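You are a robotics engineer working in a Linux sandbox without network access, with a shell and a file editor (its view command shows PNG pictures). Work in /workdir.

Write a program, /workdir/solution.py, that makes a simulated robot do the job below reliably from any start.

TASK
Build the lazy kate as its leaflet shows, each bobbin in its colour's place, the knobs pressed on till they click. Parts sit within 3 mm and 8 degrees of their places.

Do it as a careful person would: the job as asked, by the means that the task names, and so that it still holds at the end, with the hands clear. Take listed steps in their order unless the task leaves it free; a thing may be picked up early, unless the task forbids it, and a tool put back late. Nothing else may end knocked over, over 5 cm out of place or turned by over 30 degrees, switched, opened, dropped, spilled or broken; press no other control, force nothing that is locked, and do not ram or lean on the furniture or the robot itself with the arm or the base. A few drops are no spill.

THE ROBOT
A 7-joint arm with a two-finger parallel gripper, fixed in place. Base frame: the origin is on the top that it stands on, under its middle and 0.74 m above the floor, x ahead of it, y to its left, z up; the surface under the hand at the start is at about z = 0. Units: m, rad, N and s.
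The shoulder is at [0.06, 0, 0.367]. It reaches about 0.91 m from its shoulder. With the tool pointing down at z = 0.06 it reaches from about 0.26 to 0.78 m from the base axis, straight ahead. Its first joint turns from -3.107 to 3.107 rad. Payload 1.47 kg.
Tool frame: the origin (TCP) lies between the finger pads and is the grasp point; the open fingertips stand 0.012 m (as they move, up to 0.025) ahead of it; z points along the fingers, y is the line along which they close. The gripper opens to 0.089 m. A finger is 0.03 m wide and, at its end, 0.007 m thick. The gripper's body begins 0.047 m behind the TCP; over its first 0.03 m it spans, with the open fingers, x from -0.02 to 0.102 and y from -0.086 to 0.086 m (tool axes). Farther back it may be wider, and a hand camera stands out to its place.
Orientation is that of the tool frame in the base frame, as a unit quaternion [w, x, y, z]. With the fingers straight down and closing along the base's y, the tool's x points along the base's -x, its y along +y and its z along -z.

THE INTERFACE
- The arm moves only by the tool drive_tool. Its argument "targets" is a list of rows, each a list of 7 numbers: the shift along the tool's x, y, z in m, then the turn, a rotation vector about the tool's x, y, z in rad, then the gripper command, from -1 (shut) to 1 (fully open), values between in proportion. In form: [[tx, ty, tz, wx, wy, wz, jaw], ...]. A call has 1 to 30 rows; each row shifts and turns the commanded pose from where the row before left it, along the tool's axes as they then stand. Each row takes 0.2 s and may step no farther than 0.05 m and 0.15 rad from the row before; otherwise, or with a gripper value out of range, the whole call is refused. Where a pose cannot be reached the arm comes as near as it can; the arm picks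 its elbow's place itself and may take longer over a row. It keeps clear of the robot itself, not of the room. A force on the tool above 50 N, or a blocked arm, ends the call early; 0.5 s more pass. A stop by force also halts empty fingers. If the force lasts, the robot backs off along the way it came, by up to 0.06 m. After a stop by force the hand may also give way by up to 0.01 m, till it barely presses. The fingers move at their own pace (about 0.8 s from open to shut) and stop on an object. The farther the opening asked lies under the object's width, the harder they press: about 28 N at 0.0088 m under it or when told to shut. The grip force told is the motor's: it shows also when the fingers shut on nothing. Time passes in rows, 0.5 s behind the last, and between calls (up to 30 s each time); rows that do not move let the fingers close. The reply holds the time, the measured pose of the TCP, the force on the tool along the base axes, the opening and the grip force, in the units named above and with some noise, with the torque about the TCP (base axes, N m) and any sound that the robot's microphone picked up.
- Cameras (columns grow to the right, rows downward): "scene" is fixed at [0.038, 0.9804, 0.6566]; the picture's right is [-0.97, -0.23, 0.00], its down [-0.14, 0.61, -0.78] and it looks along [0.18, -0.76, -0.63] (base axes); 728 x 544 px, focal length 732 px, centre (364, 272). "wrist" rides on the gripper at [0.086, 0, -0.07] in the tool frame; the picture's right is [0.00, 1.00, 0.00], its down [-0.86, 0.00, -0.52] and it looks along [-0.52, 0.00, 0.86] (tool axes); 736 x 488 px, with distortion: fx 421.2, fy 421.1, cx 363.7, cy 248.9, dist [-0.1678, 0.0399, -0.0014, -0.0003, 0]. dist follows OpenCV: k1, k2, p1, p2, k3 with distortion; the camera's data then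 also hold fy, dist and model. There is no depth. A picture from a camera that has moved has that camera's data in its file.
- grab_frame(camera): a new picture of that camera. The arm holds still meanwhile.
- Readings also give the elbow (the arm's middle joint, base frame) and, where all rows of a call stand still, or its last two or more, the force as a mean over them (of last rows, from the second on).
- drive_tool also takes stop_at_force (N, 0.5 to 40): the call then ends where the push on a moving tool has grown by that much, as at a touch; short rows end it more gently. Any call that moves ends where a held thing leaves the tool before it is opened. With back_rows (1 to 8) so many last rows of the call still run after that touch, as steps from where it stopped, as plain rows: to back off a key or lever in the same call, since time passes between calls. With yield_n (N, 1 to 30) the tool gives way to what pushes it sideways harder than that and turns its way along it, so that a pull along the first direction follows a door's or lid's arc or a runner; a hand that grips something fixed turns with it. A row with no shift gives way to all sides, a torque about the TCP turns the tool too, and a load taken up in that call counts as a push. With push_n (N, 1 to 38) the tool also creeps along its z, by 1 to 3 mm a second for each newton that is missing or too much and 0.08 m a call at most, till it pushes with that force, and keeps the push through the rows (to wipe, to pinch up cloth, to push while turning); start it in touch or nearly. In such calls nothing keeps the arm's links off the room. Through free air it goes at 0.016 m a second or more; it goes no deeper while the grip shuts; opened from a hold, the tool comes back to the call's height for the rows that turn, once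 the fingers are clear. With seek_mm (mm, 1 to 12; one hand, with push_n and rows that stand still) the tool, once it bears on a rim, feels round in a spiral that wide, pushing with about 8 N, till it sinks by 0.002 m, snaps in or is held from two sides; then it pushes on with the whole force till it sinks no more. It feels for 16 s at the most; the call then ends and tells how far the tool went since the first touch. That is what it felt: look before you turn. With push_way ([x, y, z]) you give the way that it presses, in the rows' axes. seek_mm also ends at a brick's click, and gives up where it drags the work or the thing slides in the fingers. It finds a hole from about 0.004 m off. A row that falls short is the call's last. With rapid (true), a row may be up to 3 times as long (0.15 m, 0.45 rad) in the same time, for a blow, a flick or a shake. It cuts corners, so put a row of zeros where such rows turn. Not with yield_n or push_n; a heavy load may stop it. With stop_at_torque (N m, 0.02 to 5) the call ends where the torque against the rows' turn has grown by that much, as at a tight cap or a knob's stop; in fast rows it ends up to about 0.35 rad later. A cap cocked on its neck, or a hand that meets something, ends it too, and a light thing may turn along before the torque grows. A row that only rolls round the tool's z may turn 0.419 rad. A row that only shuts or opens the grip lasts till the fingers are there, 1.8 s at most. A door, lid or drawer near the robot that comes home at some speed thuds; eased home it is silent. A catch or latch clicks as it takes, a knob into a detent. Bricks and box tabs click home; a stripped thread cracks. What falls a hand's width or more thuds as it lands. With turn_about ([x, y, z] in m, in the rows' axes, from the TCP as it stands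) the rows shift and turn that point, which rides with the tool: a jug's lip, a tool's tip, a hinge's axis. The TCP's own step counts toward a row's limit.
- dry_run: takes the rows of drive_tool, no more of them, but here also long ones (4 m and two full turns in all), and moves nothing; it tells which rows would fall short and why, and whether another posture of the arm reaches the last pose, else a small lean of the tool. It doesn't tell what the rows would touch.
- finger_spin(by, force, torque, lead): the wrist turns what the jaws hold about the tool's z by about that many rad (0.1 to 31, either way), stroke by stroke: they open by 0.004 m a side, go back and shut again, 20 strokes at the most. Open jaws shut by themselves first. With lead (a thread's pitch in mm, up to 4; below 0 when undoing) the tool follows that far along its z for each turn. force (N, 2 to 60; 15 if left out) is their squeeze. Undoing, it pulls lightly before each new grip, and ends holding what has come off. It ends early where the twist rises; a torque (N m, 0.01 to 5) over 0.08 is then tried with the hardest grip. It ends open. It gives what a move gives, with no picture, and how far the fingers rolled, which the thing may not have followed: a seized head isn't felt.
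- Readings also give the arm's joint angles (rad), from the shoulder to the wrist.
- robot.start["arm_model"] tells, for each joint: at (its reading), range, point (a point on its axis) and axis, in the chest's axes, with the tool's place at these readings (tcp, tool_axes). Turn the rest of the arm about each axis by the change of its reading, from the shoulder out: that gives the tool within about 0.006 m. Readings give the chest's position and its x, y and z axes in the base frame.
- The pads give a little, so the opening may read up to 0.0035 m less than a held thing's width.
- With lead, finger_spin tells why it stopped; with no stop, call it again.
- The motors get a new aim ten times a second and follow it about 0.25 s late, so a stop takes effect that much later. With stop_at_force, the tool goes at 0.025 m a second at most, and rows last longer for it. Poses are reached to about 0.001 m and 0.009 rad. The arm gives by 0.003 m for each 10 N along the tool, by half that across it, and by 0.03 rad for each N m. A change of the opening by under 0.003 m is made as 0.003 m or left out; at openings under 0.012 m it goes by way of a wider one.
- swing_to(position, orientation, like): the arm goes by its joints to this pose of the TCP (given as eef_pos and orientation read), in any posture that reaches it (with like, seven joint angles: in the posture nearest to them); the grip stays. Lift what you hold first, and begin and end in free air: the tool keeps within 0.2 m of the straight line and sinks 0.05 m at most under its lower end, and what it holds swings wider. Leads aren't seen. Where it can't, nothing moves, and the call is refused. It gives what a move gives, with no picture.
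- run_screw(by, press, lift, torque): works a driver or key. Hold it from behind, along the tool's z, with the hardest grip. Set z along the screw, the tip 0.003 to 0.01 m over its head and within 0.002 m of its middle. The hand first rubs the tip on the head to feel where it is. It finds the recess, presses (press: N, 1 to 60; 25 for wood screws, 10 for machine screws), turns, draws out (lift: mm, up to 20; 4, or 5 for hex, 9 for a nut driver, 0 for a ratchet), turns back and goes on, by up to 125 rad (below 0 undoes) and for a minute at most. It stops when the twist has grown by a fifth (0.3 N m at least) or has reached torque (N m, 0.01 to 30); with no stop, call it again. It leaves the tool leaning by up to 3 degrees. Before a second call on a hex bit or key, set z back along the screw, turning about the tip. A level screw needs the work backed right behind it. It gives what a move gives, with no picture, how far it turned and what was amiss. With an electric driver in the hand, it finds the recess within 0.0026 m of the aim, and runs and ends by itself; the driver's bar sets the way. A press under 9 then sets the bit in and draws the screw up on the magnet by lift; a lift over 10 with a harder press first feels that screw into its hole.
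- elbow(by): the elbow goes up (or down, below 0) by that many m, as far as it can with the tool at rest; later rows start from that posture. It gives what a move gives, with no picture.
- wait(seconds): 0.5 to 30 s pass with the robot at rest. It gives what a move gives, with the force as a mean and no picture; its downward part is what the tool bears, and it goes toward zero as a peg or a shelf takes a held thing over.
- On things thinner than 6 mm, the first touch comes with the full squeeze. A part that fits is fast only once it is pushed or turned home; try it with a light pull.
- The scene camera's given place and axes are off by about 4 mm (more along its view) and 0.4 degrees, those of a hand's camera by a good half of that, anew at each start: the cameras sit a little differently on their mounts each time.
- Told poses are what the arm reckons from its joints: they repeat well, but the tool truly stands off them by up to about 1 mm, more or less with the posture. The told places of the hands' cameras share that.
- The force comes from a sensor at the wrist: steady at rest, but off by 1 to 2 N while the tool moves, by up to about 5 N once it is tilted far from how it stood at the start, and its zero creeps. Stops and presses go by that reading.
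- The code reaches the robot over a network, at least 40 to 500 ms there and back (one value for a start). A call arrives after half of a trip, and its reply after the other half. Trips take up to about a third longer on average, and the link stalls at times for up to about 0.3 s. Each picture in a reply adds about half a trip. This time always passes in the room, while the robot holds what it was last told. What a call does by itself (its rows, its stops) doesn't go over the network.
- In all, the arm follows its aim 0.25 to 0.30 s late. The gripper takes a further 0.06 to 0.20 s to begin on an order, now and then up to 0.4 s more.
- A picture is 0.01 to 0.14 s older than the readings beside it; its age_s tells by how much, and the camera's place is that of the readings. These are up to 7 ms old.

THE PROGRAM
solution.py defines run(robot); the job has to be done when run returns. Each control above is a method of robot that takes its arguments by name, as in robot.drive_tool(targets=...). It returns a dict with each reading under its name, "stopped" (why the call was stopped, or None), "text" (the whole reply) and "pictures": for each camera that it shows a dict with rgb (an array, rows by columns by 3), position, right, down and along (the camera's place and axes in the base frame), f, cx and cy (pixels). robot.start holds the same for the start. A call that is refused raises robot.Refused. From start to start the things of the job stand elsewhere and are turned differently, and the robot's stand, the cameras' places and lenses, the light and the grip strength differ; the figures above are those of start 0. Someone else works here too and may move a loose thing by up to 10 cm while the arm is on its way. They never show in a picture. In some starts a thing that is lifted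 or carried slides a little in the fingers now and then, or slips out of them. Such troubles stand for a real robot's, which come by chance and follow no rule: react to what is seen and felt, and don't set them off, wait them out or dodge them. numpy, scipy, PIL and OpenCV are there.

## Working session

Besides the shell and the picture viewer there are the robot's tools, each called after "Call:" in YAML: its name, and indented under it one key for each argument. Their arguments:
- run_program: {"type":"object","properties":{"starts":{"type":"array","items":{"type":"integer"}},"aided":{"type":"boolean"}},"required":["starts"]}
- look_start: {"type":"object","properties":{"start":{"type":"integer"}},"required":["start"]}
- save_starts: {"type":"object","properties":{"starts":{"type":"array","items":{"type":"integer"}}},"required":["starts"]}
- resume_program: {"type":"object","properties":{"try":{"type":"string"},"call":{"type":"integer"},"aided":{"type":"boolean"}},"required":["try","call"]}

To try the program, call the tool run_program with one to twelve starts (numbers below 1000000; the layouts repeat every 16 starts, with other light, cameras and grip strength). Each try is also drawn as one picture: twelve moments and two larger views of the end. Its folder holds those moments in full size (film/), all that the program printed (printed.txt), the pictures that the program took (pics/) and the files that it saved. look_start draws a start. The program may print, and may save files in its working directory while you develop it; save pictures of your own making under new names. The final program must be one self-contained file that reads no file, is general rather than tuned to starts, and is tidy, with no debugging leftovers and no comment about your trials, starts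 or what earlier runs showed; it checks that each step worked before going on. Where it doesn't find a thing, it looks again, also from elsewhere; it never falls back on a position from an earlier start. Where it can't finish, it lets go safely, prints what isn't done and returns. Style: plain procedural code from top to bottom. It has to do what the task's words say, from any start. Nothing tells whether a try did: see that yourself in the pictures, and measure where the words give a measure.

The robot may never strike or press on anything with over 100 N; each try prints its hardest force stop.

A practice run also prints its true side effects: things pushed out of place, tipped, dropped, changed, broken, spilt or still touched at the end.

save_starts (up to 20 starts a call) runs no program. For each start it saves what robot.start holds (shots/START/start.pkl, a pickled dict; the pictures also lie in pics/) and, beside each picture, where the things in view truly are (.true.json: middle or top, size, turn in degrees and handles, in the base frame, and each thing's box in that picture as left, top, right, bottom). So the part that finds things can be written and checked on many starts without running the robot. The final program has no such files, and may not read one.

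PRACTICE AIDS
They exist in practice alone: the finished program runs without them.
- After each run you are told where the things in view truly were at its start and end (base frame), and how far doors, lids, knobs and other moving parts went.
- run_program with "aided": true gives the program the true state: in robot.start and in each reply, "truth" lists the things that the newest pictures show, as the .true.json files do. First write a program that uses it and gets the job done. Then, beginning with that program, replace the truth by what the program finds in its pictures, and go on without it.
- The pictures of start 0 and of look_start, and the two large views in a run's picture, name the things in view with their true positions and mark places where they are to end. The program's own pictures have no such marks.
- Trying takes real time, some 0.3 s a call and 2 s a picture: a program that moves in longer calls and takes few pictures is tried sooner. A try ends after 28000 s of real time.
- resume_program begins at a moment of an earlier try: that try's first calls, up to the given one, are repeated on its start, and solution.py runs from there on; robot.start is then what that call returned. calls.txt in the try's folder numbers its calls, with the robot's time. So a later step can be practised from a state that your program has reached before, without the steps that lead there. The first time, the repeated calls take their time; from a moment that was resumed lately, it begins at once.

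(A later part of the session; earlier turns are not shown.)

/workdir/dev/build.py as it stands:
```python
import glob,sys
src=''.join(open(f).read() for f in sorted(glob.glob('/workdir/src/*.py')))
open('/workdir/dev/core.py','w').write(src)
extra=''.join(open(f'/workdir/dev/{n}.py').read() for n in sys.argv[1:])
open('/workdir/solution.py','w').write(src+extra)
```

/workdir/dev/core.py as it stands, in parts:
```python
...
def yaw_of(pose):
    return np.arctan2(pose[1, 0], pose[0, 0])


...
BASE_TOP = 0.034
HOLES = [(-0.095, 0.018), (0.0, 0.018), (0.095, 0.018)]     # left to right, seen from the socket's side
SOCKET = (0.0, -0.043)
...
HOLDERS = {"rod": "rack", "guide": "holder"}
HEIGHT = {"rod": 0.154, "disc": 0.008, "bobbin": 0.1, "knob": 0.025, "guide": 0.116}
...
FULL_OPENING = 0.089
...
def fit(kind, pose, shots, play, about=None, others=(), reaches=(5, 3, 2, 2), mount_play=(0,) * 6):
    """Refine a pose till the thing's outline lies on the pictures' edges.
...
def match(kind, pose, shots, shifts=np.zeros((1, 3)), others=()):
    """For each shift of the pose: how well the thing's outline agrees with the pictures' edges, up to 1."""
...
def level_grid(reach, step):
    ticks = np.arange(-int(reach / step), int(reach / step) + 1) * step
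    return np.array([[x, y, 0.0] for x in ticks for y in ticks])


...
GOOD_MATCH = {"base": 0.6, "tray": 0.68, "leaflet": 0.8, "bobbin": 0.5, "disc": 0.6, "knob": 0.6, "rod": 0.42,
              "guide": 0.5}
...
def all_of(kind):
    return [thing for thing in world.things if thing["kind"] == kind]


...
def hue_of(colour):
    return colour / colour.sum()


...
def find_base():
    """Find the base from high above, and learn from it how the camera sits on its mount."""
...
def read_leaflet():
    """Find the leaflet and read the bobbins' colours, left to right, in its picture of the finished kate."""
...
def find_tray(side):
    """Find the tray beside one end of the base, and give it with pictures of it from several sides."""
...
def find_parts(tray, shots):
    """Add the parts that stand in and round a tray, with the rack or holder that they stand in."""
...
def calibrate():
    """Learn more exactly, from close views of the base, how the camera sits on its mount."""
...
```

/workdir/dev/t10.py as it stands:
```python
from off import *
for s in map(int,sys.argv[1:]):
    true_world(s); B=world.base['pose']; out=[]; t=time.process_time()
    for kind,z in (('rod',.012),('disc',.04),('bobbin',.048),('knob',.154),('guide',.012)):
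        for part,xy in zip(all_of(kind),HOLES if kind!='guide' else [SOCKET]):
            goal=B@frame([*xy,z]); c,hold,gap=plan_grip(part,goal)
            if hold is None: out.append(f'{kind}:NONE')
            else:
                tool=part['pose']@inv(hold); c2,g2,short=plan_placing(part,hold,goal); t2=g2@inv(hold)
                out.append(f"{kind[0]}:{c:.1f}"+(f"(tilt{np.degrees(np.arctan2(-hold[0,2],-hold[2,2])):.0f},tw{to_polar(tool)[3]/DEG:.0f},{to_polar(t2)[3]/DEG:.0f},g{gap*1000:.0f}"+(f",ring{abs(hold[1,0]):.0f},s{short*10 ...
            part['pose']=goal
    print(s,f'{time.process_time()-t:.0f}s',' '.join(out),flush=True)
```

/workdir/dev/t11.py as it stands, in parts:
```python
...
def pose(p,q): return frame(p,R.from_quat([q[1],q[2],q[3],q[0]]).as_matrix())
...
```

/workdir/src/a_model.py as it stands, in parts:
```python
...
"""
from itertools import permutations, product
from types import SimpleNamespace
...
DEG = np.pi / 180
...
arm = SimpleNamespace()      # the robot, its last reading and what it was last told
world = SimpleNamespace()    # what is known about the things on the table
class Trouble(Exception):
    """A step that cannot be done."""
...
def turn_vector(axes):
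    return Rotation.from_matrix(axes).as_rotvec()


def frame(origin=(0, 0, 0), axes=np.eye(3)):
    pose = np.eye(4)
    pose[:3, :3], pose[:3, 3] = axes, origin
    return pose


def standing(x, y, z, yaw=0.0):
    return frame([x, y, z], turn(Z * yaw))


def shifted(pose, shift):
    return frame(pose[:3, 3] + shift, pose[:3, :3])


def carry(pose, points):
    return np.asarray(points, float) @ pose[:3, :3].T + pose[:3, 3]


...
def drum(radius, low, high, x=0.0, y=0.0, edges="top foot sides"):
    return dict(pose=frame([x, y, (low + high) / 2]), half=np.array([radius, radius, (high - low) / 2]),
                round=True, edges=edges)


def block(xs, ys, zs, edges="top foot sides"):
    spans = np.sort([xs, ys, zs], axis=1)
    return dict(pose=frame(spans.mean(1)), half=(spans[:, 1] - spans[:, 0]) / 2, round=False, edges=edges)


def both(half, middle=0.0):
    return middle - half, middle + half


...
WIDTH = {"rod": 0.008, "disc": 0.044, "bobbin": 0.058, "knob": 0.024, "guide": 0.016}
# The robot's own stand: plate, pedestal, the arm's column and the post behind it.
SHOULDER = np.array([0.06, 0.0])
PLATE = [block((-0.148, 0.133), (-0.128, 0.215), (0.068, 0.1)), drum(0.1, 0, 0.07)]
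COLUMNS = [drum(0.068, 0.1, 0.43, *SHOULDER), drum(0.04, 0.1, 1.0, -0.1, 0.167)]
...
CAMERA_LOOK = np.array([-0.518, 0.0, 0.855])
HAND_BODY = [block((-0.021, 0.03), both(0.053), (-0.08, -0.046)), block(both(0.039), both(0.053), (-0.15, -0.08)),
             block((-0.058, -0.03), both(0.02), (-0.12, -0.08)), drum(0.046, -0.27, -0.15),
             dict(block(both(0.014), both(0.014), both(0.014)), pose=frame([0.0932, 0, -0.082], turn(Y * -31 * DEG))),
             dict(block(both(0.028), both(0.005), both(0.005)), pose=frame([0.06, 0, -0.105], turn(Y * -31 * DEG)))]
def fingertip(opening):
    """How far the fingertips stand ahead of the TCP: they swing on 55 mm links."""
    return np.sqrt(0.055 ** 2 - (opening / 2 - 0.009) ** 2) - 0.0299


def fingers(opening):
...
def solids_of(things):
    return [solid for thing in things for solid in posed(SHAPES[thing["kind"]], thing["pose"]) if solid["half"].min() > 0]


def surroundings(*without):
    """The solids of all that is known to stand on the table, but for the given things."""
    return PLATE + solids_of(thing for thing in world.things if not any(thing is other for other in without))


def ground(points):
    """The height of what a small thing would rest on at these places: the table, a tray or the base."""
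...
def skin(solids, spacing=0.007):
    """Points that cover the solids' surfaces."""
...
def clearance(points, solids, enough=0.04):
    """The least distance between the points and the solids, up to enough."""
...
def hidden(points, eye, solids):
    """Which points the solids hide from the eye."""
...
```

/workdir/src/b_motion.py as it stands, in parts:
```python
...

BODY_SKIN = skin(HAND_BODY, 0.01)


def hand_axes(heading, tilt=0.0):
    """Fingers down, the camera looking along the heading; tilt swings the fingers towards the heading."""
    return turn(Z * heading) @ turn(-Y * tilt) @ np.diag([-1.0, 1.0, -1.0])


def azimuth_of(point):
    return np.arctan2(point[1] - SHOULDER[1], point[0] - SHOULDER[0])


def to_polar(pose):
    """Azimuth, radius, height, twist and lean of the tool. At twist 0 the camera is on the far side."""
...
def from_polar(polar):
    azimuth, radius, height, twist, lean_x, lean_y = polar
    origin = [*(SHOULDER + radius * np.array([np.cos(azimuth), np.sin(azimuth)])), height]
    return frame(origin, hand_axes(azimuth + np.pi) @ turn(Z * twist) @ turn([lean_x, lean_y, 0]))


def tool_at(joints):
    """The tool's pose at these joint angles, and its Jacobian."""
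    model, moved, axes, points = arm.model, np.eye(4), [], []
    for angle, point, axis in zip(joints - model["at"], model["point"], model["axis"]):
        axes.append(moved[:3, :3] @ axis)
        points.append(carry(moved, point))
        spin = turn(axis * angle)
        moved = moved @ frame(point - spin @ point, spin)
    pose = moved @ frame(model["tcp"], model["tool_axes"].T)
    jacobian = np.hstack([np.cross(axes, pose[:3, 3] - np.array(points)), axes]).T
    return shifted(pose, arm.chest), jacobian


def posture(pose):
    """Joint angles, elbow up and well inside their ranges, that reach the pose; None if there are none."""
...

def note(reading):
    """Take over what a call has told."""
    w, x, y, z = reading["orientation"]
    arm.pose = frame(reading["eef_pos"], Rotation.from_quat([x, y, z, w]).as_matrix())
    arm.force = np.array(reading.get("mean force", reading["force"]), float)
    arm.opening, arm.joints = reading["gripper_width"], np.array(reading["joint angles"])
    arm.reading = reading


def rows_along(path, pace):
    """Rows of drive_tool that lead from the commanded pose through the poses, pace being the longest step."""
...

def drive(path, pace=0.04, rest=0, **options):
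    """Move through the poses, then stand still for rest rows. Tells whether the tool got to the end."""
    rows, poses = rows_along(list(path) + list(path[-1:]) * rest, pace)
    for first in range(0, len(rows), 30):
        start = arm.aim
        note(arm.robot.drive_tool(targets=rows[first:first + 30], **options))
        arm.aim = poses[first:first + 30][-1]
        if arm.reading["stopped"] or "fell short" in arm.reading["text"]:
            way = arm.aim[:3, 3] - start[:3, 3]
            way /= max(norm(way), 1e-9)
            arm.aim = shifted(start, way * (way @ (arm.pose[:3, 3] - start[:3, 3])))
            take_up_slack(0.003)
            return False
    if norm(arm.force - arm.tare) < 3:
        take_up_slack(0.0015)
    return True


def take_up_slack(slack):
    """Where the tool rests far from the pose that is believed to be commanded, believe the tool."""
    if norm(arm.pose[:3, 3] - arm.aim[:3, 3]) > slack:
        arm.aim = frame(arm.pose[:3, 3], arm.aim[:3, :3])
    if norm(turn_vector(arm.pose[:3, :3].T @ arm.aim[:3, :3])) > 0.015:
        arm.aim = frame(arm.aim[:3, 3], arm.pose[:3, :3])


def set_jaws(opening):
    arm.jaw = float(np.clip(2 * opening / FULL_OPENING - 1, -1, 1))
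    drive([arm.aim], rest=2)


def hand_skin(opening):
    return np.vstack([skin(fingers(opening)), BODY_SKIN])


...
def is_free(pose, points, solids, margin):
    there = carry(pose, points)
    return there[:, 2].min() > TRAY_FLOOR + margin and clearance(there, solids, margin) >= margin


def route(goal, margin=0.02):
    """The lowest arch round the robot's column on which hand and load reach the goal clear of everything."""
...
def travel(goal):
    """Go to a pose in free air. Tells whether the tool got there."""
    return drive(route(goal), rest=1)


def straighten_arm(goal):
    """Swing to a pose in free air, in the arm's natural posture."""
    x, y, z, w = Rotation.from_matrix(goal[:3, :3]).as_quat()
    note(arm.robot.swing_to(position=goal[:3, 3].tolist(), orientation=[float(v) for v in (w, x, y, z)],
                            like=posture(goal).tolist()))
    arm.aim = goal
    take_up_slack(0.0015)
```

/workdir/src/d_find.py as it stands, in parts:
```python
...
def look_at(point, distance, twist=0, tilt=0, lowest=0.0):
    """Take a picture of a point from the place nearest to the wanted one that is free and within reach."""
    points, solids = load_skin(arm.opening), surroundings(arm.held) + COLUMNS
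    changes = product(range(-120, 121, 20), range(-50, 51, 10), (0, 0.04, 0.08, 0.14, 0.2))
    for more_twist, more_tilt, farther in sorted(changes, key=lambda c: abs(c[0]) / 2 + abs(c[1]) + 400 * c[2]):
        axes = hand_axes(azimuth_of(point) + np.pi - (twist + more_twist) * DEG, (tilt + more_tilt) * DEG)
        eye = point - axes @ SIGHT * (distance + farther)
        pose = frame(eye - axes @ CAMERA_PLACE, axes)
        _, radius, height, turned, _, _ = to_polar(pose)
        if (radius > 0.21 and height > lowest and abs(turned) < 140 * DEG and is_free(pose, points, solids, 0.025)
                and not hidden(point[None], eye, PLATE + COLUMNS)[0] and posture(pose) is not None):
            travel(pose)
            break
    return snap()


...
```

Call:
run_program:
  starts: [5]
  aided: true

```text
start 5: the program ran to its end; ended at 26 s after 22 calls; force stops 0; side effects: none; picture: runs/009_start5/film.png
truly, at the start (base frame, m): kate base middle [0.289, 0.021, 0.017], turned -87.0 degrees; bobbin rod middle [0.382, -0.22, 0.087], turned -90.0 degrees; leather brake disc middle [0.302, -0.218, 0.01], turned -90.0 degrees; plying bobbin middle [0.383, 0.253, 0.056], turned -86.0 degrees; bobbin rod middle [0.382, -0.29, 0.087], turned -90.0 degrees; leather brake disc middle [0.302, -0.29, 0.01], turned -90.0 degrees; plying bobbin middle [0.261, 0.389, 0.056], turned -177.0 degrees; bobbin rod middle [0.382, -0.36, 0.087], turned -90.0 degrees; leather brake disc middle [0.302, -0.362, 0.01], turned -90.0 degrees; plying bobbin middle [0.243, 0.229, 0.056], turned 9.0 degrees; yarn guide middle [0.377, 0.372, 0.068], turned -90.0 degrees; rod knob middle [0.227, -0.225, 0.019], turned -90.0 degrees; rod knob middle [0.209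, -0.31, 0.019], turned -119.0 degrees; rod knob middle [0.242, -0.386, 0.019], turned -113.0 degrees; lazy kate tray middle [0.302, 0.31, 0.015], turned -90.0 degrees; lazy kate leaflet middle [0.553, 0.052, 0.133], turned -90.0 degrees
truly, at the end (base frame, m): kate base middle [0.289, 0.021, 0.017], turned -87.0 degrees; bobbin rod middle [0.382, -0.22, 0.087], turned -90.0 degrees; leather brake disc middle [0.302, -0.218, 0.01], turned -90.0 degrees; plying bobbin middle [0.383, 0.253, 0.056], turned -86.0 degrees; bobbin rod middle [0.382, -0.29, 0.087], turned -90.0 degrees; leather brake disc middle [0.302, -0.29, 0.01], turned -90.0 degrees; plying bobbin middle [0.261, 0.389, 0.056], turned -177.0 degrees; bobbin rod middle [0.382, -0.36, 0.087], turned -90.0 degrees; leather brake disc middle [0.302, -0.362, 0.01], turned -90.0 degrees; plying bobbin middle [0.243, 0.229, 0.056], turned 9.0 degrees; rod knob middle [0.227, -0.225, 0.019], turned -90.0 degrees; rod knob middle [0.209, -0.31, 0.019], turned -119.0 degrees; rod knob middle [0.242, -0.386, 0.019], turned -113.0 degrees; lazy kate leaflet middle [0.553, 0.052, 0.133], turned -90.0 degrees; lazy kate tray middle [0.302, 0.31, 0.015], turned -90.0 degrees; lazy kate tray middle [0.302, -0.29, 0.016], turned -90.0 degrees
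0.2 0.11 0 every row is in reach
0.18 0.11 0 every row is in reach
0.165 0.11 0 would fall short: row 1 (row 1: the arm would meet the robot's body; short by 0.024 m and 0.0 rad; another posture of the arm reaches the last pose)
0.18 0.11 -10 would fall short: row 1 (row 1: joint 4 at its end (1 is at the shoulder); short by 0.045 m and 0.052 rad; another posture of the arm reaches the last pose)
0.15 0.034 0 every row is in reach
0.15 0.034 20 every row is in reach
[ 0.175  0.18   0.22   0.005 -0.002 -0.   ] [ 1.690e-01 -1.108e+00  1.000e-02  3.126e+00  9.000e-03  1.124e+00
 -2.000e-03] None
[ 0.176  0.18   0.109  0.006 -0.002 -0.004] [ 0.983 -1.175 -1.501  3.14  -1.499  1.176  0.81 ] None
[ 0.173  0.176  0.109  0.003 -0.002 -0.   ] [ 0.946 -1.176 -1.494  3.157 -1.501  1.176  0.792] None
elbow [0.0749, -0.2959, 0.393] [ 1.457 -1.557 -1.152  2.777 -1.166  1.7    0.946]
0.18 0.11 0 every row is in reach
0.165 0.11 0 would fall short: row 1 (row 1: the arm would meet the robot's body; short by 0.018 m and 0.0 rad; another posture of the arm reaches the last pose)
0.18 0.11 -10 would fall short: row 1 (row 1: joint 4 at its end (1 is at the shoulder); short by 0.043 m and 0.052 rad; another posture of the arm reaches the last pose)
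0.165 0.11 -10 would fall short: row 1 (row 1: joint 4 at its end (1 is at the shoulder); short by 0.054 m and 0.052 rad; another posture of the arm reaches the last pose)
[ 0.177  0.18   0.111 -0.003  0.004 -0.004] [ 0.979 -1.538 -1.63   3.14  -1.625  1.538  0.798] [-0.0599, -0.2721, 0.3742] None
[ 0.173  0.165  0.16  -0.006  0.004 -0.004] [ 0.984 -2.019 -1.415  3.157 -1.401  2.016  0.827] [-0.0451, -0.2521, 0.2469] None
```

```bash
cd /workdir && python3 - <<'E'
p='src/a_model.py'; s=open(p).read()
s=s.replace('''HAND_BODY = [block((-0.021, 0.03), both(0.053), (-0.08, -0.046)), block(both(0.039), both(0.053), (-0.15, -0.08)),
             block((-0.058, -0.03), both(0.02), (-0.12, -0.08)), drum(0.046, -0.27, -0.15),''',
'''HAND_BODY = [block((-0.022, 0.026), both(0.052), (-0.065, -0.046)), block(both(0.029), both(0.053), (-0.1, -0.065)),
             block(both(0.037), both(0.053), (-0.15, -0.1)), block((-0.058, -0.03), both(0.02), (-0.12, -0.08)),
             drum(0.046, -0.28, -0.15),''')
s=s.replace("from itertools import","from functools import lru_cache\nfrom itertools import")
s=s.replace("SHOULDER = np.array([0.06, 0.0])","SHOULDER, SHOULDER_HEIGHT = np.array([0.06, 0.0]), 0.367")
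open(p,'w').write(s)

p='src/b_motion.py'; s=open(p).read()
s=s[:s.index("def tool_at")]+'''def strain(pose):
    """How near the arm is to being folded up, stretched out or wound up at this pose; infinite beyond that."""
    wrist = carry(pose, -Z * WRIST_BACK) - [*SHOULDER, SHOULDER_HEIGHT]
    span = np.hypot(wrist @ pose[:3, 2], norm(np.cross(wrist, pose[:3, 2])) - WRIST_ASIDE)
    twist = to_polar(pose)[3]
    if not 0.105 < span < 0.635 or abs(twist) > 155 * DEG:
        return np.inf
    return (max(0.145 - span, span - 0.6, 0) / 0.025) ** 2 + (twist / 1.8) ** 2


'''+s[s.index("def note("):]
s=s.replace('''BODY_SKIN = skin(HAND_BODY, 0.01)
''','''WRIST_BACK, WRIST_ASIDE = 0.247, 0.076       # where the wrist's middle lies, from the TCP and the tool's axis
''')
s=s.replace('''def hand_skin(opening):
    return np.vstack([skin(fingers(opening)), BODY_SKIN])''','''@lru_cache(maxsize=32)
def hand_skin(opening):
    return np.vstack([skin(fingers(opening)), skin(HAND_BODY, 0.009)])''')
s=s[:s.index("def drive(")]+'''def drive(path, pace=0.04, rest=0, **options):
    """Move through the poses, then stand still for rest rows. Tells whether the tool got to the end."""
    rows, poses = rows_along(list(path) + list(path[-1:]) * rest, pace)
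    for first in range(0, len(rows), 30):
        start = arm.aim
        note(arm.robot.drive_tool(targets=rows[first:first + 30], **options))
        arm.aim = poses[first:first + 30][-1]
        loaded = norm(arm.force - arm.tare) > 4
        if arm.reading["stopped"] or (norm(arm.pose[:3, 3] - arm.aim[:3, 3]) > 0.003 and not loaded):
            way = arm.aim[:3, 3] - start[:3, 3]
            way /= max(norm(way), 1e-9)
            arm.aim = shifted(start, way * (way @ (arm.pose[:3, 3] - start[:3, 3])))
            take_up_slack(0.003)
            check_grip()
            return False
        if not loaded:
            take_up_slack(0.0015)
        check_grip()
    return True


def check_grip():
    """Notice when the part has left the fingers."""
    if arm.held and arm.opening < WIDTH[arm.held["kind"]] * 0.75 - 0.003:
        part, arm.held = arm.held, None
        part.update(pose=arm.pose @ arm.hold, lost=True)
        raise Trouble(f"a {part['kind']} slipped out of the fingers")


'''+s[s.index("def take_up_slack"):]
s=s.replace("like=posture(goal).tolist()))","like=[float(azimuth_of(goal[:3, 3])), -0.5, 0, 2.3, 0, 1, float(to_polar(goal)[3])]))")
s=s.replace('''    return drive(route(goal), rest=1)
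''','''    if abs(arm.joints[2]) > 0.7 and arm.pose[2, 3] > 0.16:
        note(arm.robot.elbow(by=0.4))
    return drive(route(goal), rest=1)


def can_reach(poses):
    """Whether the robot itself finds that it can go from here through the poses."""
    rows, start = [], arm.aim
    ends = to_polar(start), to_polar(poses[0])
    for goal in [from_polar(polar) for polar in np.linspace(*ends, 9)[1:-1] + np.r_[0, 0, 0.03, 0, 0, 0]] + poses:
        step = inv(start) @ goal
        rows.append([*map(float, step[:3, 3]), *map(float, turn_vector(step[:3, :3])), arm.jaw])
        start = goal
    return not arm.robot.dry_run(targets=rows).get("would fall short")
''')
open(p,'w').write(s)

p='src/d_find.py'; s=open(p).read()
s=s.replace('''        _, radius, height, turned, _, _ = to_polar(pose)
        if (radius > 0.21 and height > lowest and abs(turned) < 140 * DEG and is_free(pose, points, solids, 0.025)
                and not hidden(point[None], eye, PLATE + COLUMNS)[0] and posture(pose) is not None):''','''        if (pose[2, 3] > lowest and to_polar(pose)[1] > 0.2 and strain(pose) < 1.8 and is_free(pose, points, solids, 0.025)
                and not hidden(point[None], eye, PLATE + COLUMNS)[0]):''')
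open(p,'w').write(s)
E
cat > src/e_plan.py <<'E'


# ---------------------------------------------------------------- choosing a grip

# Grips, the best first: the height on the part's axis that the pads take, how far behind the fingertips that lies,
# and the hand's turn about the part. Across the guide's ring the pads have to stay below it.
GRIPS = {"rod": [(0.12, 0.02, 0), (0.08, 0.004, 0)],
         "disc": [(0.007, 0.0055, 0), (0.007, 0.003, 0)],
         "bobbin": [(0.09, 0.018, 0), (0.06, 0.014, 0)],
         "knob": [(0.018, 0.015, 0), (0.018, 0.01, 0), (0.018, 0.005, 0), (0.012, 0.005, 0)],
         "guide": [(0.079, 0.018, 90), (0.08, 0.016, 0), (0.09, 0.008, 0), (0.07, 0.005, 90), (0.07, 0.005, 0)]}
TILTS = (0, -5, 5, -10, 10, -15, 15, -20, 20, -30, 30, -38, 38, -45, 45, -60, 60)
ASIDES = (0, -0.006, 0.006, -0.011, 0.011)       # how far from the pads' middle the part may sit
# How far short of its seat a part may be let go, to slide the rest: the palm cannot follow a disc down its rod.
SHORT = {"rod": (0,), "disc": (0.066,), "bobbin": (0,), "knob": (0,), "guide": (0, 0.008, 0.014)}
RELEASE_GAP = 0.004


def hold_for(kind, height, depth, spin, tilt, aside):
    """The part's pose in the tool's frame for a grip."""
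    axes = hand_axes(spin * DEG, tilt * DEG)
    return inv(frame(Z * height - axes @ [aside, 0, fingertip(WIDTH[kind]) - depth], axes))


def spins_of(kind):
    """The turns about its own axis that make no difference to a part."""
    return [standing(0, 0, 0, angle * DEG) for angle in range(0, 360, 180 if kind == "guide" else 15)]


def pose_cost(part, pose, hold, gap):
    """How awkward it is to bring the hand, opened by the gap, straight down to a part in this pose and up again."""
    kind, tool, floor = part["kind"], pose @ inv(hold), ground(pose[None, :3, 3])[0]
    cost = max(strain(tool), strain(shifted(tool, Z * 0.06)))
    if (cost == np.inf or carry(tool, hand_skin(WIDTH[kind]))[:, 2].min() < floor + 0.0008
            or any(norm(tool - barred) < 0.05 for barred in world.barred)):
        return np.inf
    points = carry(tool, hand_skin(WIDTH[kind] + 2 * gap))
    points[:, 2] = np.maximum(points[:, 2], floor + 0.01)
    solids, own, room = surroundings(part) + COLUMNS, solids_of([dict(part, pose=pose)]), 0.011
    for rise in (0, 0.015, 0.04, 0.08):
        room = min(clearance(points + Z * rise, solids, room), 6 * clearance(points + Z * rise, own, 0.002))
        if room < 0.002:
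            return np.inf
    return cost + ((0.011 - room) / 0.0045) ** 2


def plan_placing(part, hold, seat):
    """The best way to bring a part, held so, to a seat: cost, the part's pose there and how far short it stops."""
    options = [(pose_cost(part, shifted(seat @ spin, Z * short), hold, RELEASE_GAP) + rank / 2, seat @ spin, short)
               for spin, (rank, short) in product(spins_of(part["kind"]), enumerate(SHORT[part["kind"]]))]
    return min(options, key=lambda option: option[0])


def plan_grip(part, seat):
    """The cost, hold and fingers' gap of the best way to take a part so that it can be brought to a seat."""
    kind, best = part["kind"], (np.inf, None, None)
    options = [(rank / 2 + abs(tilt) / 8 + abs(aside) * 120, (*grip, tilt, aside))
               for (rank, grip), tilt, aside in product(enumerate(GRIPS[kind]), TILTS, ASIDES)]
    for cost, grip in sorted(options):
        if cost + 0.3 < best[0]:
            hold = hold_for(kind, *grip)
            taking = min(((pose_cost(part, part["pose"], hold @ spin, gap) + extra, hold @ spin, gap)
                          for spin in spins_of(kind) for gap, extra in ((0.009, 0), (0.004, 0.6))),
                         key=lambda option: option[0])
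            if cost + taking[0] < best[0]:
                cost += taking[0] + plan_placing(part, hold, seat)[0]
                if cost < best[0]:
                    best = (cost, *taking[1:])
    return best
E
python3 dev/build.py gather
sed -i 's/tilt{np.degrees(np.arctan2(-hold\[0,2\],-hold\[2,2\])):.0f},/t{np.degrees(np.arctan2(-hold[0,2],-hold[2,2])):.0f},tip{(carry(inv(hold),[0,0,fingertip(WIDTH[kind])]))[2]*1000:.0f},/; s/if c>2 or/if c>2.8 or/' dev/t10.py
cd dev; (python3 t10.py 0 1 2 3 4 5 6 7 > /tmp/a.txt & python3 t10.py 8 9 10 11 12 13 14 15 > /tmp/b.txt; wait); cat /tmp/a.txt /tmp/b.txt
```

```text
0 10s r:0.0 r:0.0 r:0.0 d:0.2 d:1.4 d:0.2 b:0.0 b:0.0 b:0.0 k:1.8 k:0.1 k:0.9 g:1.6(t-0,tip61,tw54,61,g9,ring1,s14)
1 8s r:0.0 r:0.0 r:0.0 d:0.2 d:0.0 d:1.3 b:0.0 b:0.0 b:0.0 k:0.3 k:0.1 k:0.2 g:2.0(t-0,tip61,tw63,28,g9,ring1,s14)
2 7s r:0.0 r:0.0 r:0.0 d:0.2 d:0.0 d:0.1 b:0.0 b:0.0 b:0.0 k:0.1 k:0.1 k:0.1 g:1.8(t-0,tip61,tw55,28,g9,ring1,s14)
3 16s r:0.0 r:0.0 r:0.0 d:0.5 d:2.1 d:0.0 b:0.0 b:0.0 b:0.0 k:1.2 k:2.6 k:3.1(t15,tip13,tw-15,-5,g9) g:1.6(t-0,tip61,tw61,50,g9,ring1,s14)
4 22s r:0.0 r:0.0 r:0.0 d:0.2 d:0.0 d:0.7 b:0.0 b:0.0 b:0.0 k:1.7 k:2.9(t-0,tip3,tw-15,-5,g4) k:2.4 g:1.4(t-0,tip61,tw62,30,g9,ring1,s14)
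5 10s r:0.0 r:0.0 r:0.0 d:0.1 d:0.0 d:0.2 b:0.0 b:0.0 b:0.0 k:0.1 k:0.4 k:2.4 g:2.5(t5,tip61,tw50,3,g9,ring1,s14)
6 11s r:0.0 r:0.0 r:0.0 d:3.5(t-0,tip1,tw-40,1,g9) d:0.0 d:0.0 b:0.0 b:0.0 b:0.0 k:0.1 k:0.1 g:3.0(t5,tip61,tw54,-9,g9,ring1,s14)
7 18s r:0.0 r:0.1 r:1.3 d:0.1 d:0.1 d:1.8 b:0.0 b:0.2 b:1.3 k:0.1 k:0.3 k:1.4 g:5.1(t5,tip61,tw61,47,g9,ring1,s14)
8 8s r:0.0 r:0.0 r:0.0 d:0.2 d:0.0 d:2.0 b:0.0 b:0.0 b:0.0 k:0.3 k:0.1 g:1.6(t-0,tip61,tw59,30,g9,ring1,s14)
9 13s r:0.0 r:0.0 r:0.0 d:0.4 d:0.0 d:2.1 b:0.0 b:0.0 b:0.0 k:1.8 k:2.1 g:2.8(t-10,tip61,tw65,59,g9,ring1,s8)
10 15s r:0.0 r:0.0 r:0.0 d:0.1 d:0.1 d:0.0 b:0.0 b:0.0 b:0.0 k:0.1 k:0.1 k:2.9(t-0,tip13,tw-68,-0,g9) g:3.1(t5,tip61,tw54,9,g9,ring1,s14)
11 7s r:0.0 r:0.0 r:0.0 d:0.2 d:1.1 d:0.0 b:0.0 b:0.0 b:0.0 k:0.8 k:0.1 k:0.2 g:1.4(t-0,tip61,tw55,25,g9,ring1,s14)
12 14s r:0.0 r:0.0 r:0.0 d:0.3 d:0.1 d:0.3 b:0.0 b:0.7 b:0.0 k:1.7 k:1.5 k:2.3 g:5.7(t-30,tip63,tw66,65,g9,ring1,s0)
13 30s r:0.0 r:0.0 r:0.0 d:5.8(t-0,tip1,tw-29,2,g4) d:0.6 d:0.5 b:0.0 b:2.4 b:0.0 k:5.4(t15,tip13,tw-72,2,g9) k:1.3 k:1.9 g:12.7(t-45,tip92,tw-25,-27,g9,ring0,s14)
14 9s r:0.0 r:0.0 r:0.0 d:0.3 d:0.0 d:0.1 b:0.0 b:0.0 b:0.0 k:0.7 k:1.8 k:0.1 g:1.4(t-0,tip61,tw57,29,g9,ring1,s14)
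15 11s r:0.0 r:0.0 r:0.0 d:0.1 d:0.0 d:0.5 b:0.0 b:0.0 b:0.0 k:0.1 k:1.1 k:0.2 g:4.5(t5,tip61,tw50,4,g9,ring1,s14)
```

```bash
cd /workdir && python3 - <<'E'
p='src/b_motion.py'; s=open(p).read()
s=s.replace('''        loaded = norm(arm.force - arm.tare) > 4
        if arm.reading["stopped"] or (norm(arm.pose[:3, 3] - arm.aim[:3, 3]) > 0.003 and not loaded):''','''        if arm.reading["stopped"] or norm(arm.pose[:3, 3] - arm.aim[:3, 3]) > 0.003:''')
s=s.replace('''        if not loaded:
            take_up_slack(0.0015)
''','''        take_up_slack(0.0015)
''')
s=s.replace('''def set_jaws(opening):
    arm.jaw = float(np.clip(2 * opening / FULL_OPENING - 1, -1, 1))
    drive([arm.aim], rest=2)
''','''def order_jaws(opening):
    """Let the fingers go to this opening with the next move."""
    arm.jaw = float(np.clip(2 * opening / FULL_OPENING - 1, -1, 1))


def set_jaws(opening):
    order_jaws(opening)
    drive([arm.aim], rest=2)


def settle(goal):
    """Go straight to a nearby pose, and make up for what the tool then stands off it."""
    drive([goal], 0.01, rest=1)
    error = goal[:3, 3] - arm.pose[:3, 3]
    if 0.0003 < norm(error[:2]) and norm(error) < 0.003:
        drive([shifted(arm.aim, error)], rest=1)
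''')
open(p,'w').write(s)
E
cat > src/f_handle.py <<'E'


# ---------------------------------------------------------------- measuring parts

def blocking(thing):
    """The solids that may hide a thing."""
    return solids_of(other for other in world.things if other is not thing and other is not arm.held
                     and norm(other["pose"][:3, 3] - thing["pose"][:3, 3]) < 0.25)


def refit(part, shots, play, reach=0.006):
    """Measure a part anew near where it is believed to be. Tells whether it is there."""
    kind, others, shifts = part["kind"], blocking(part), level_grid(reach, 0.001)
    pose = shifted(part["pose"], shifts[match(kind, part["pose"], shots, shifts, others).argmax()])
    pose = fit(kind, pose, shots, play, others=others)
    if match(kind, pose, shots, others=others)[0] < GOOD_MATCH[kind]:
        return False
    part["pose"] = pose
    return True


def measure_hold(shots):
    """Measure how the part sits in the fingers, between whose pads it can shift and swivel."""
    kind = arm.held["kind"]
    views = [dict(shot, told=inv(shot["tool"]) @ shot["told"]) for shot in shots]
    pads = frame([0, 0, fingertip(WIDTH[kind]) - 0.012])
    hold = fit(kind, arm.hold, views, (0.001, 0.0004, 0.0005, 0.004, 0.008, 0), pads, reaches=(6, 4, 2, 2))
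    arm.hold = hold
    return match(kind, hold, views)[0]


def refit_base(shots):
    base = world.base
    others = blocking(base) + (solids_of([dict(arm.held, pose=arm.pose @ arm.hold)]) if False else [])
    pose = fit("base", base["pose"], shots, (0.002, 0.002, 0, 0, 0, 0.01), others=others, reaches=(8, 4, 2, 2))
    base["pose"] = pose
    return match("base", pose, shots, others=others)[0]


# ---------------------------------------------------------------- handling

def hover_over(tool, part):
    """The tool pose raised till the fingertips are clear above the part."""
    top = skin(solids_of([part]))[:, 2].max()
    return shifted(tool, Z * (top + 0.022 - carry(tool, hand_skin(WIDTH[part["kind"]]))[:, 2].min()))


def take(part, seat):
    """Pick a part up in such a way that it can be brought to the seat."""
    kind = part["kind"]
    cost, hold, gap = plan_grip(part, seat)
    if hold is None:
        raise Trouble(f"no grip on a {kind} was found")
    order_jaws(WIDTH[kind] + 2 * gap)
    travel(hover_over(part["pose"] @ inv(hold), part))
    if not refit(part, [snap()], (0.003, 0.003, 0, 0, 0, 0.01 * (kind == "guide"))):
        part["lost"] = True
        raise Trouble(f"a {kind} is not where it was")
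    tool = part["pose"] @ inv(hold)
    drive([hover_over(tool, part)])
    if not drive([tool], 0.005, stop_at_force=6) and norm(arm.pose[:3, 3] - tool[:3, 3]) > 0.002:
        raise Trouble(f"the hand met something on its way to a {kind}")
    settle(tool)
    arm.hold = inv(arm.pose) @ part["pose"]
    arm.hold[:3, 3] -= Y * (arm.hold[1, 3])
    set_jaws(0)
    if abs(arm.opening - WIDTH[kind]) > 0.006:
        raise Trouble(f"the fingers missed a {kind}")
    arm.held = part
    drive([shifted(arm.aim, Z * 0.035)], 0.01)


def next_probe(misses):
    """The most promising offset from where the mate seems to be, given the offsets that missed it."""
    offsets = level_grid(0.006, 0.00025)
    belief = (1 + (norm(offsets, axis=1) / 0.0011) ** 2) ** -2
    for miss in misses:
        belief *= 1 - 0.9 * np.exp(-(norm(offsets - miss, axis=1) / 0.0008) ** 4)
    return offsets[cv2.GaussianBlur(belief.reshape(2 * [int(len(belief) ** 0.5)]), (0, 0), 1.5).argmax()]


def feel_in(entry, bite):
    """Lower the held part's foot through the entry pose by bite, trying round about where it meets the rim."""
    misses = []
    for _ in range(12):
        tool = shifted(entry, next_probe(misses)) @ inv(arm.hold)
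        settle(shifted(tool, Z * 0.003))
        through = drive([shifted(arm.aim, -Z * (0.003 + bite))], 0.002, stop_at_force=3)
        offset = (arm.pose @ arm.hold)[:3, 3] - entry[:3, 3]
        log("probe", through, offset * 1000, arm.force)
        if through or offset[2] < -0.0025:
            return True
        misses.append(offset * [1, 1, 0])
        drive([shifted(arm.aim, Z * 0.003)])
    return False


def press_knob():
    for step in range(12):
        note(arm.robot.drive_tool(targets=rows_along([shifted(arm.aim, -Z * 0.002)] * 3, 0.001)[0]))
        arm.aim = shifted(arm.aim, -Z * 0.002)
        log("press", (arm.pose @ arm.hold)[2, 3] * 1000, arm.force, arm.reading["text"][-200:])
        if "click" in arm.reading["text"] or arm.reading["stopped"] or arm.force[2] > 42:
            break
    drive([shifted(arm.aim, Z * (arm.pose[2, 3] - arm.aim[2, 3]))], 0.005)


def put(part, step):
    kind = part["kind"]
    seat = seat_of(step)
    cost, pose, short = plan_placing(part, arm.hold, seat)
    spin = inv(seat) @ pose
    entry_height = BASE_TOP if kind in HOLDERS else SEAT_HEIGHT["rod"] + HEIGHT["rod"]
    tool = shifted(pose, Z * (entry_height + 0.025 - pose[2, 3])) @ inv(arm.hold)
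    shots = []
    for side in (-1, 1):
        travel(shifted(tool, (tool[:3, :3] @ [-0.025, side * 0.05, 0]) * [1, 1, 0]))
        shots.append(snap())
    before = arm.hold
    score = measure_hold(shots)
    log("hold", kind, score, (arm.hold - before)[:3, 3] * 1000, turn_vector(arm.hold[:3, :3] @ before[:3, :3].T) / DEG)
    before = world.base["pose"]
    score = refit_base(shots)
    log("base", score, (world.base["pose"] - before)[:3, 3] * 1000)
    seat = seat_of(step) @ spin
    entry = shifted(seat, Z * (entry_height - seat[2, 3]))
    if kind not in HOLDERS:
        rod = world.rods[step[1]]
        rod["pose"] = seat_of(("rod", step[1]))
        found = refit(rod, shots, (0.0005, 0.0005, 0.0005, 0.02, 0.02, 0), 0.003)
        log("rod top", found, (carry(rod["pose"], Z * HEIGHT["rod"]) - entry[:3, 3]) * 1000)
        entry[:2, 3] = carry(rod["pose"], Z * HEIGHT["rod"])[:2]
    travel(shifted(entry, Z * 0.022) @ inv(arm.hold))
    if not feel_in(entry, 0.006):
        raise Trouble("no way in")
    ok = drive([shifted(arm.aim, Z * (seat[2, 3] + short - 0.004 * (short == 0) - (arm.pose @ arm.hold)[2, 3]))], 0.005, stop_at_force=8)
    log("down", ok, ((arm.pose @ arm.hold)[:3, 3] - seat[:3, 3]) * 1000, arm.force, arm.reading["text"][-200:])
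    if kind == "knob":
        press_knob()
    arm.held = None
    part.update(pose=seat, placed=True)
    set_jaws(WIDTH[kind] + 2 * RELEASE_GAP)
    log("let go", arm.reading["text"][-200:])
    drive([hover_over(arm.aim, dict(kind=kind, pose=shifted(seat, Z * max(0, 0.18 - seat[2, 3] - HEIGHT[kind]))))], 0.015)
    if kind == "rod":
        world.rods[step[1]] = part
    ok = refit(part, [snap()], (0.0005, 0.0005, 0.01, 0, 0, 0), 0)
    log("check", ok, (part["pose"] - seat)[:3, 3] * 1000)


SEAT_HEIGHT = {"rod": 0.012, "disc": 0.04, "bobbin": 0.048, "knob": 0.154, "guide": 0.012}


def seat_of(step):
    kind, place = step
    return world.base["pose"] @ frame([*(SOCKET if kind == "guide" else HOLES[place]), SEAT_HEIGHT[kind]])
E
cat > src/g_job.py <<'E'


# ---------------------------------------------------------------- the job

def begin(robot):
    arm.robot, arm.held, arm.jaw = robot, None, 1.0
    arm.mount, arm.camera_places = np.zeros(6), []
    world.things, world.barred, world.rods = [], [], {}
    note(robot.start)
    arm.aim = arm.pose


def survey():
    drive([shifted(arm.pose, Z * max(0.43 - arm.pose[2, 3], 0))])
    find_base()
    colours = read_leaflet()
    for side in (-1, 1):
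        find_parts(*find_tray(side))
    calibrate()
    bobbins = all_of("bobbin")
    order = min(permutations(bobbins), key=lambda order: sum(norm(hue_of(b["colour"]) - hue_of(c)) for b, c in zip(order, colours)))
    for place, bobbin in enumerate(order):
        bobbin["place"] = place
    log("colours", colours, [b["colour"] for b in order])


def run(robot):
    begin(robot)
    survey()
    steps = [(kind, place) for kind in ("rod", "disc", "bobbin", "knob") for place in range(3)] + [("guide", 0)]
    for step in steps:
        part = [p for p in all_of(step[0]) if not p.get("placed") and p.get("place", step[1]) == step[1]][0]
        log("STEP", step)
        take(part, seat_of(step))
        put(part, step)
E
cat > dev/debug.py <<'E'


# ---- debugging hooks (never part of the final program)
import pickle as _pickle, time as _time
_LOG = open('log.txt', 'w'); _CALLS = [0]; _SHOTS = []
def _fmt(v):
    if isinstance(v, np.ndarray): return str(np.round(v, 2).tolist())
    if isinstance(v, (float, np.floating)): return f'{v:.2f}'
    if isinstance(v, list): return '[' + ' '.join(map(_fmt, v)) + ']'
    return str(v).replace('\n', ' ')
def log(*a):
    print(f"[{_CALLS[0]} {getattr(arm,'reading',{}).get('time_s',0):.0f}s]", *map(_fmt, a), file=_LOG, flush=True)
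class _Spy:
    def __init__(s, r): s.r = r; s.start = r.start; s.Refused = r.Refused
    def __getattr__(s, n):
        def call(**k):
            _CALLS[0] += 1
            r = getattr(s.r, n)(**k)
            if r.get('truth'): arm.truth = r['truth']
            odd = {a: b for a, b in r.items() if a not in _KNOWN}
            if odd or (r.get('stopped') and 'grown' not in r['stopped'] and 'touch' not in r['stopped']): log('  !', n, r.get('stopped'), odd)
            return r
        return call
_KNOWN = {'stopped','text','time_s','eef_pos','orientation','force','torque','gripper_width','grip_force','joint angles','elbow','chest position','chest axes','truth','pictures',"joints allow a turn about the tool's z of",'mean force'}
_begin = begin
def begin(robot): _begin(_Spy(robot))
_snap = snap
def snap():
    s = _snap(); s['call'] = _CALLS[0]
    _SHOTS.append(dict(call=_CALLS[0], opening=arm.opening, mount=arm.mount, held=arm.held and arm.held['kind'], hold=getattr(arm, 'hold', None),
                       things=[dict(t) for t in world.things], truth=getattr(arm, 'truth', None)))
    _pickle.dump(_SHOTS, open('shots.pkl', 'wb'))
    return s
_survey = survey
def survey():
    _survey(); log('mount', arm.mount * 1000)
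    for t in world.things: log('  ', t['kind'], t['pose'][:3, 3] * 1000, yaw_of(t['pose']) / DEG)
E
python3 dev/build.py debug && python3 -c "import os; os.chdir('/tmp'); import sys; sys.path.insert(0,'/workdir'); import solution"
```

```text
(no output)
```

Call:
run_program:
  starts: [0]
  aided: true

```text
start 0: the program crashed; ended at 766 s after 381 calls; force stops 0; side effects: none; picture: runs/010_start0/film.png
truly, at the start (base frame, m): kate base middle [0.273, 0.214, 0.017], turned -99.0 degrees; bobbin rod middle [0.383, -0.024, 0.087], turned -90.0 degrees; leather brake disc middle [0.286, -0.032, 0.01], turned 82.0 degrees; plying bobbin middle [0.374, 0.497, 0.056], turned 43.0 degrees; bobbin rod middle [0.383, -0.094, 0.087], turned -90.0 degrees; leather brake disc middle [0.223, -0.093, 0.01], turned -88.0 degrees; plying bobbin middle [0.192, 0.581, 0.056], turned -93.0 degrees; bobbin rod middle [0.383, -0.164, 0.087], turned -90.0 degrees; leather brake disc middle [0.303, -0.166, 0.01], turned -90.0 degrees; plying bobbin middle [0.188, 0.484, 0.056], turned -68.0 degrees; yarn guide middle [0.337, 0.609, 0.068], turned -78.0 degrees; rod knob middle [0.228, -0.029, 0.019], turned -90.0 degrees; rod knob middle [0.224, -0.155, 0.019], turned 70.0 degrees; rod knob middle [0.16, -0.213, 0.013], turned -91.0 degrees; lazy kate tray middle [0.276, 0.533, 0.015], turned -78.0 degrees; lazy kate leaflet middle [0.554, 0.222, 0.133], turned -91.0 degrees
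truly, at the end (base frame, m): kate base middle [0.273, 0.214, 0.017], turned -99.0 degrees; plying bobbin middle [0.304, 0.305, 0.1], turned 37.0 degrees; plying bobbin middle [0.289, 0.211, 0.1], turned -129.0 degrees; bobbin rod middle [0.275, 0.117, 0.089], turned -23.0 degrees; plying bobbin middle [0.275, 0.117, 0.1], turned -103.0 degrees; yarn guide middle [0.337, 0.609, 0.068], turned -78.0 degrees; rod knob middle [0.29, 0.211, 0.168], turned -53.0 degrees; rod knob middle [0.305, 0.305, 0.167], turned 165.0 degrees; rod knob middle [0.289, 0.105, 0.162], turned 32.0 degrees; lazy kate tray middle [0.303, -0.094, 0.016], turned -90.0 degrees; lazy kate leaflet middle [0.554, 0.222, 0.133], turned -91.0 degrees
Traceback (most recent call last):
  File "solution.py", line 1059, in run
    part = [p for p in all_of(step[0]) if not p.get("placed") and p.get("place", step[1]) == step[1]][0]
           ~~~~~~~~~~~~~~~~~~~~~~~~~~~~~~~~~~~~~~~~~~~~~~~~~~~~~~~~~~~~~~~~~~~~~~~~~~~~~~~~~~~~~~~~~~^^^
IndexError: list index out of range
```

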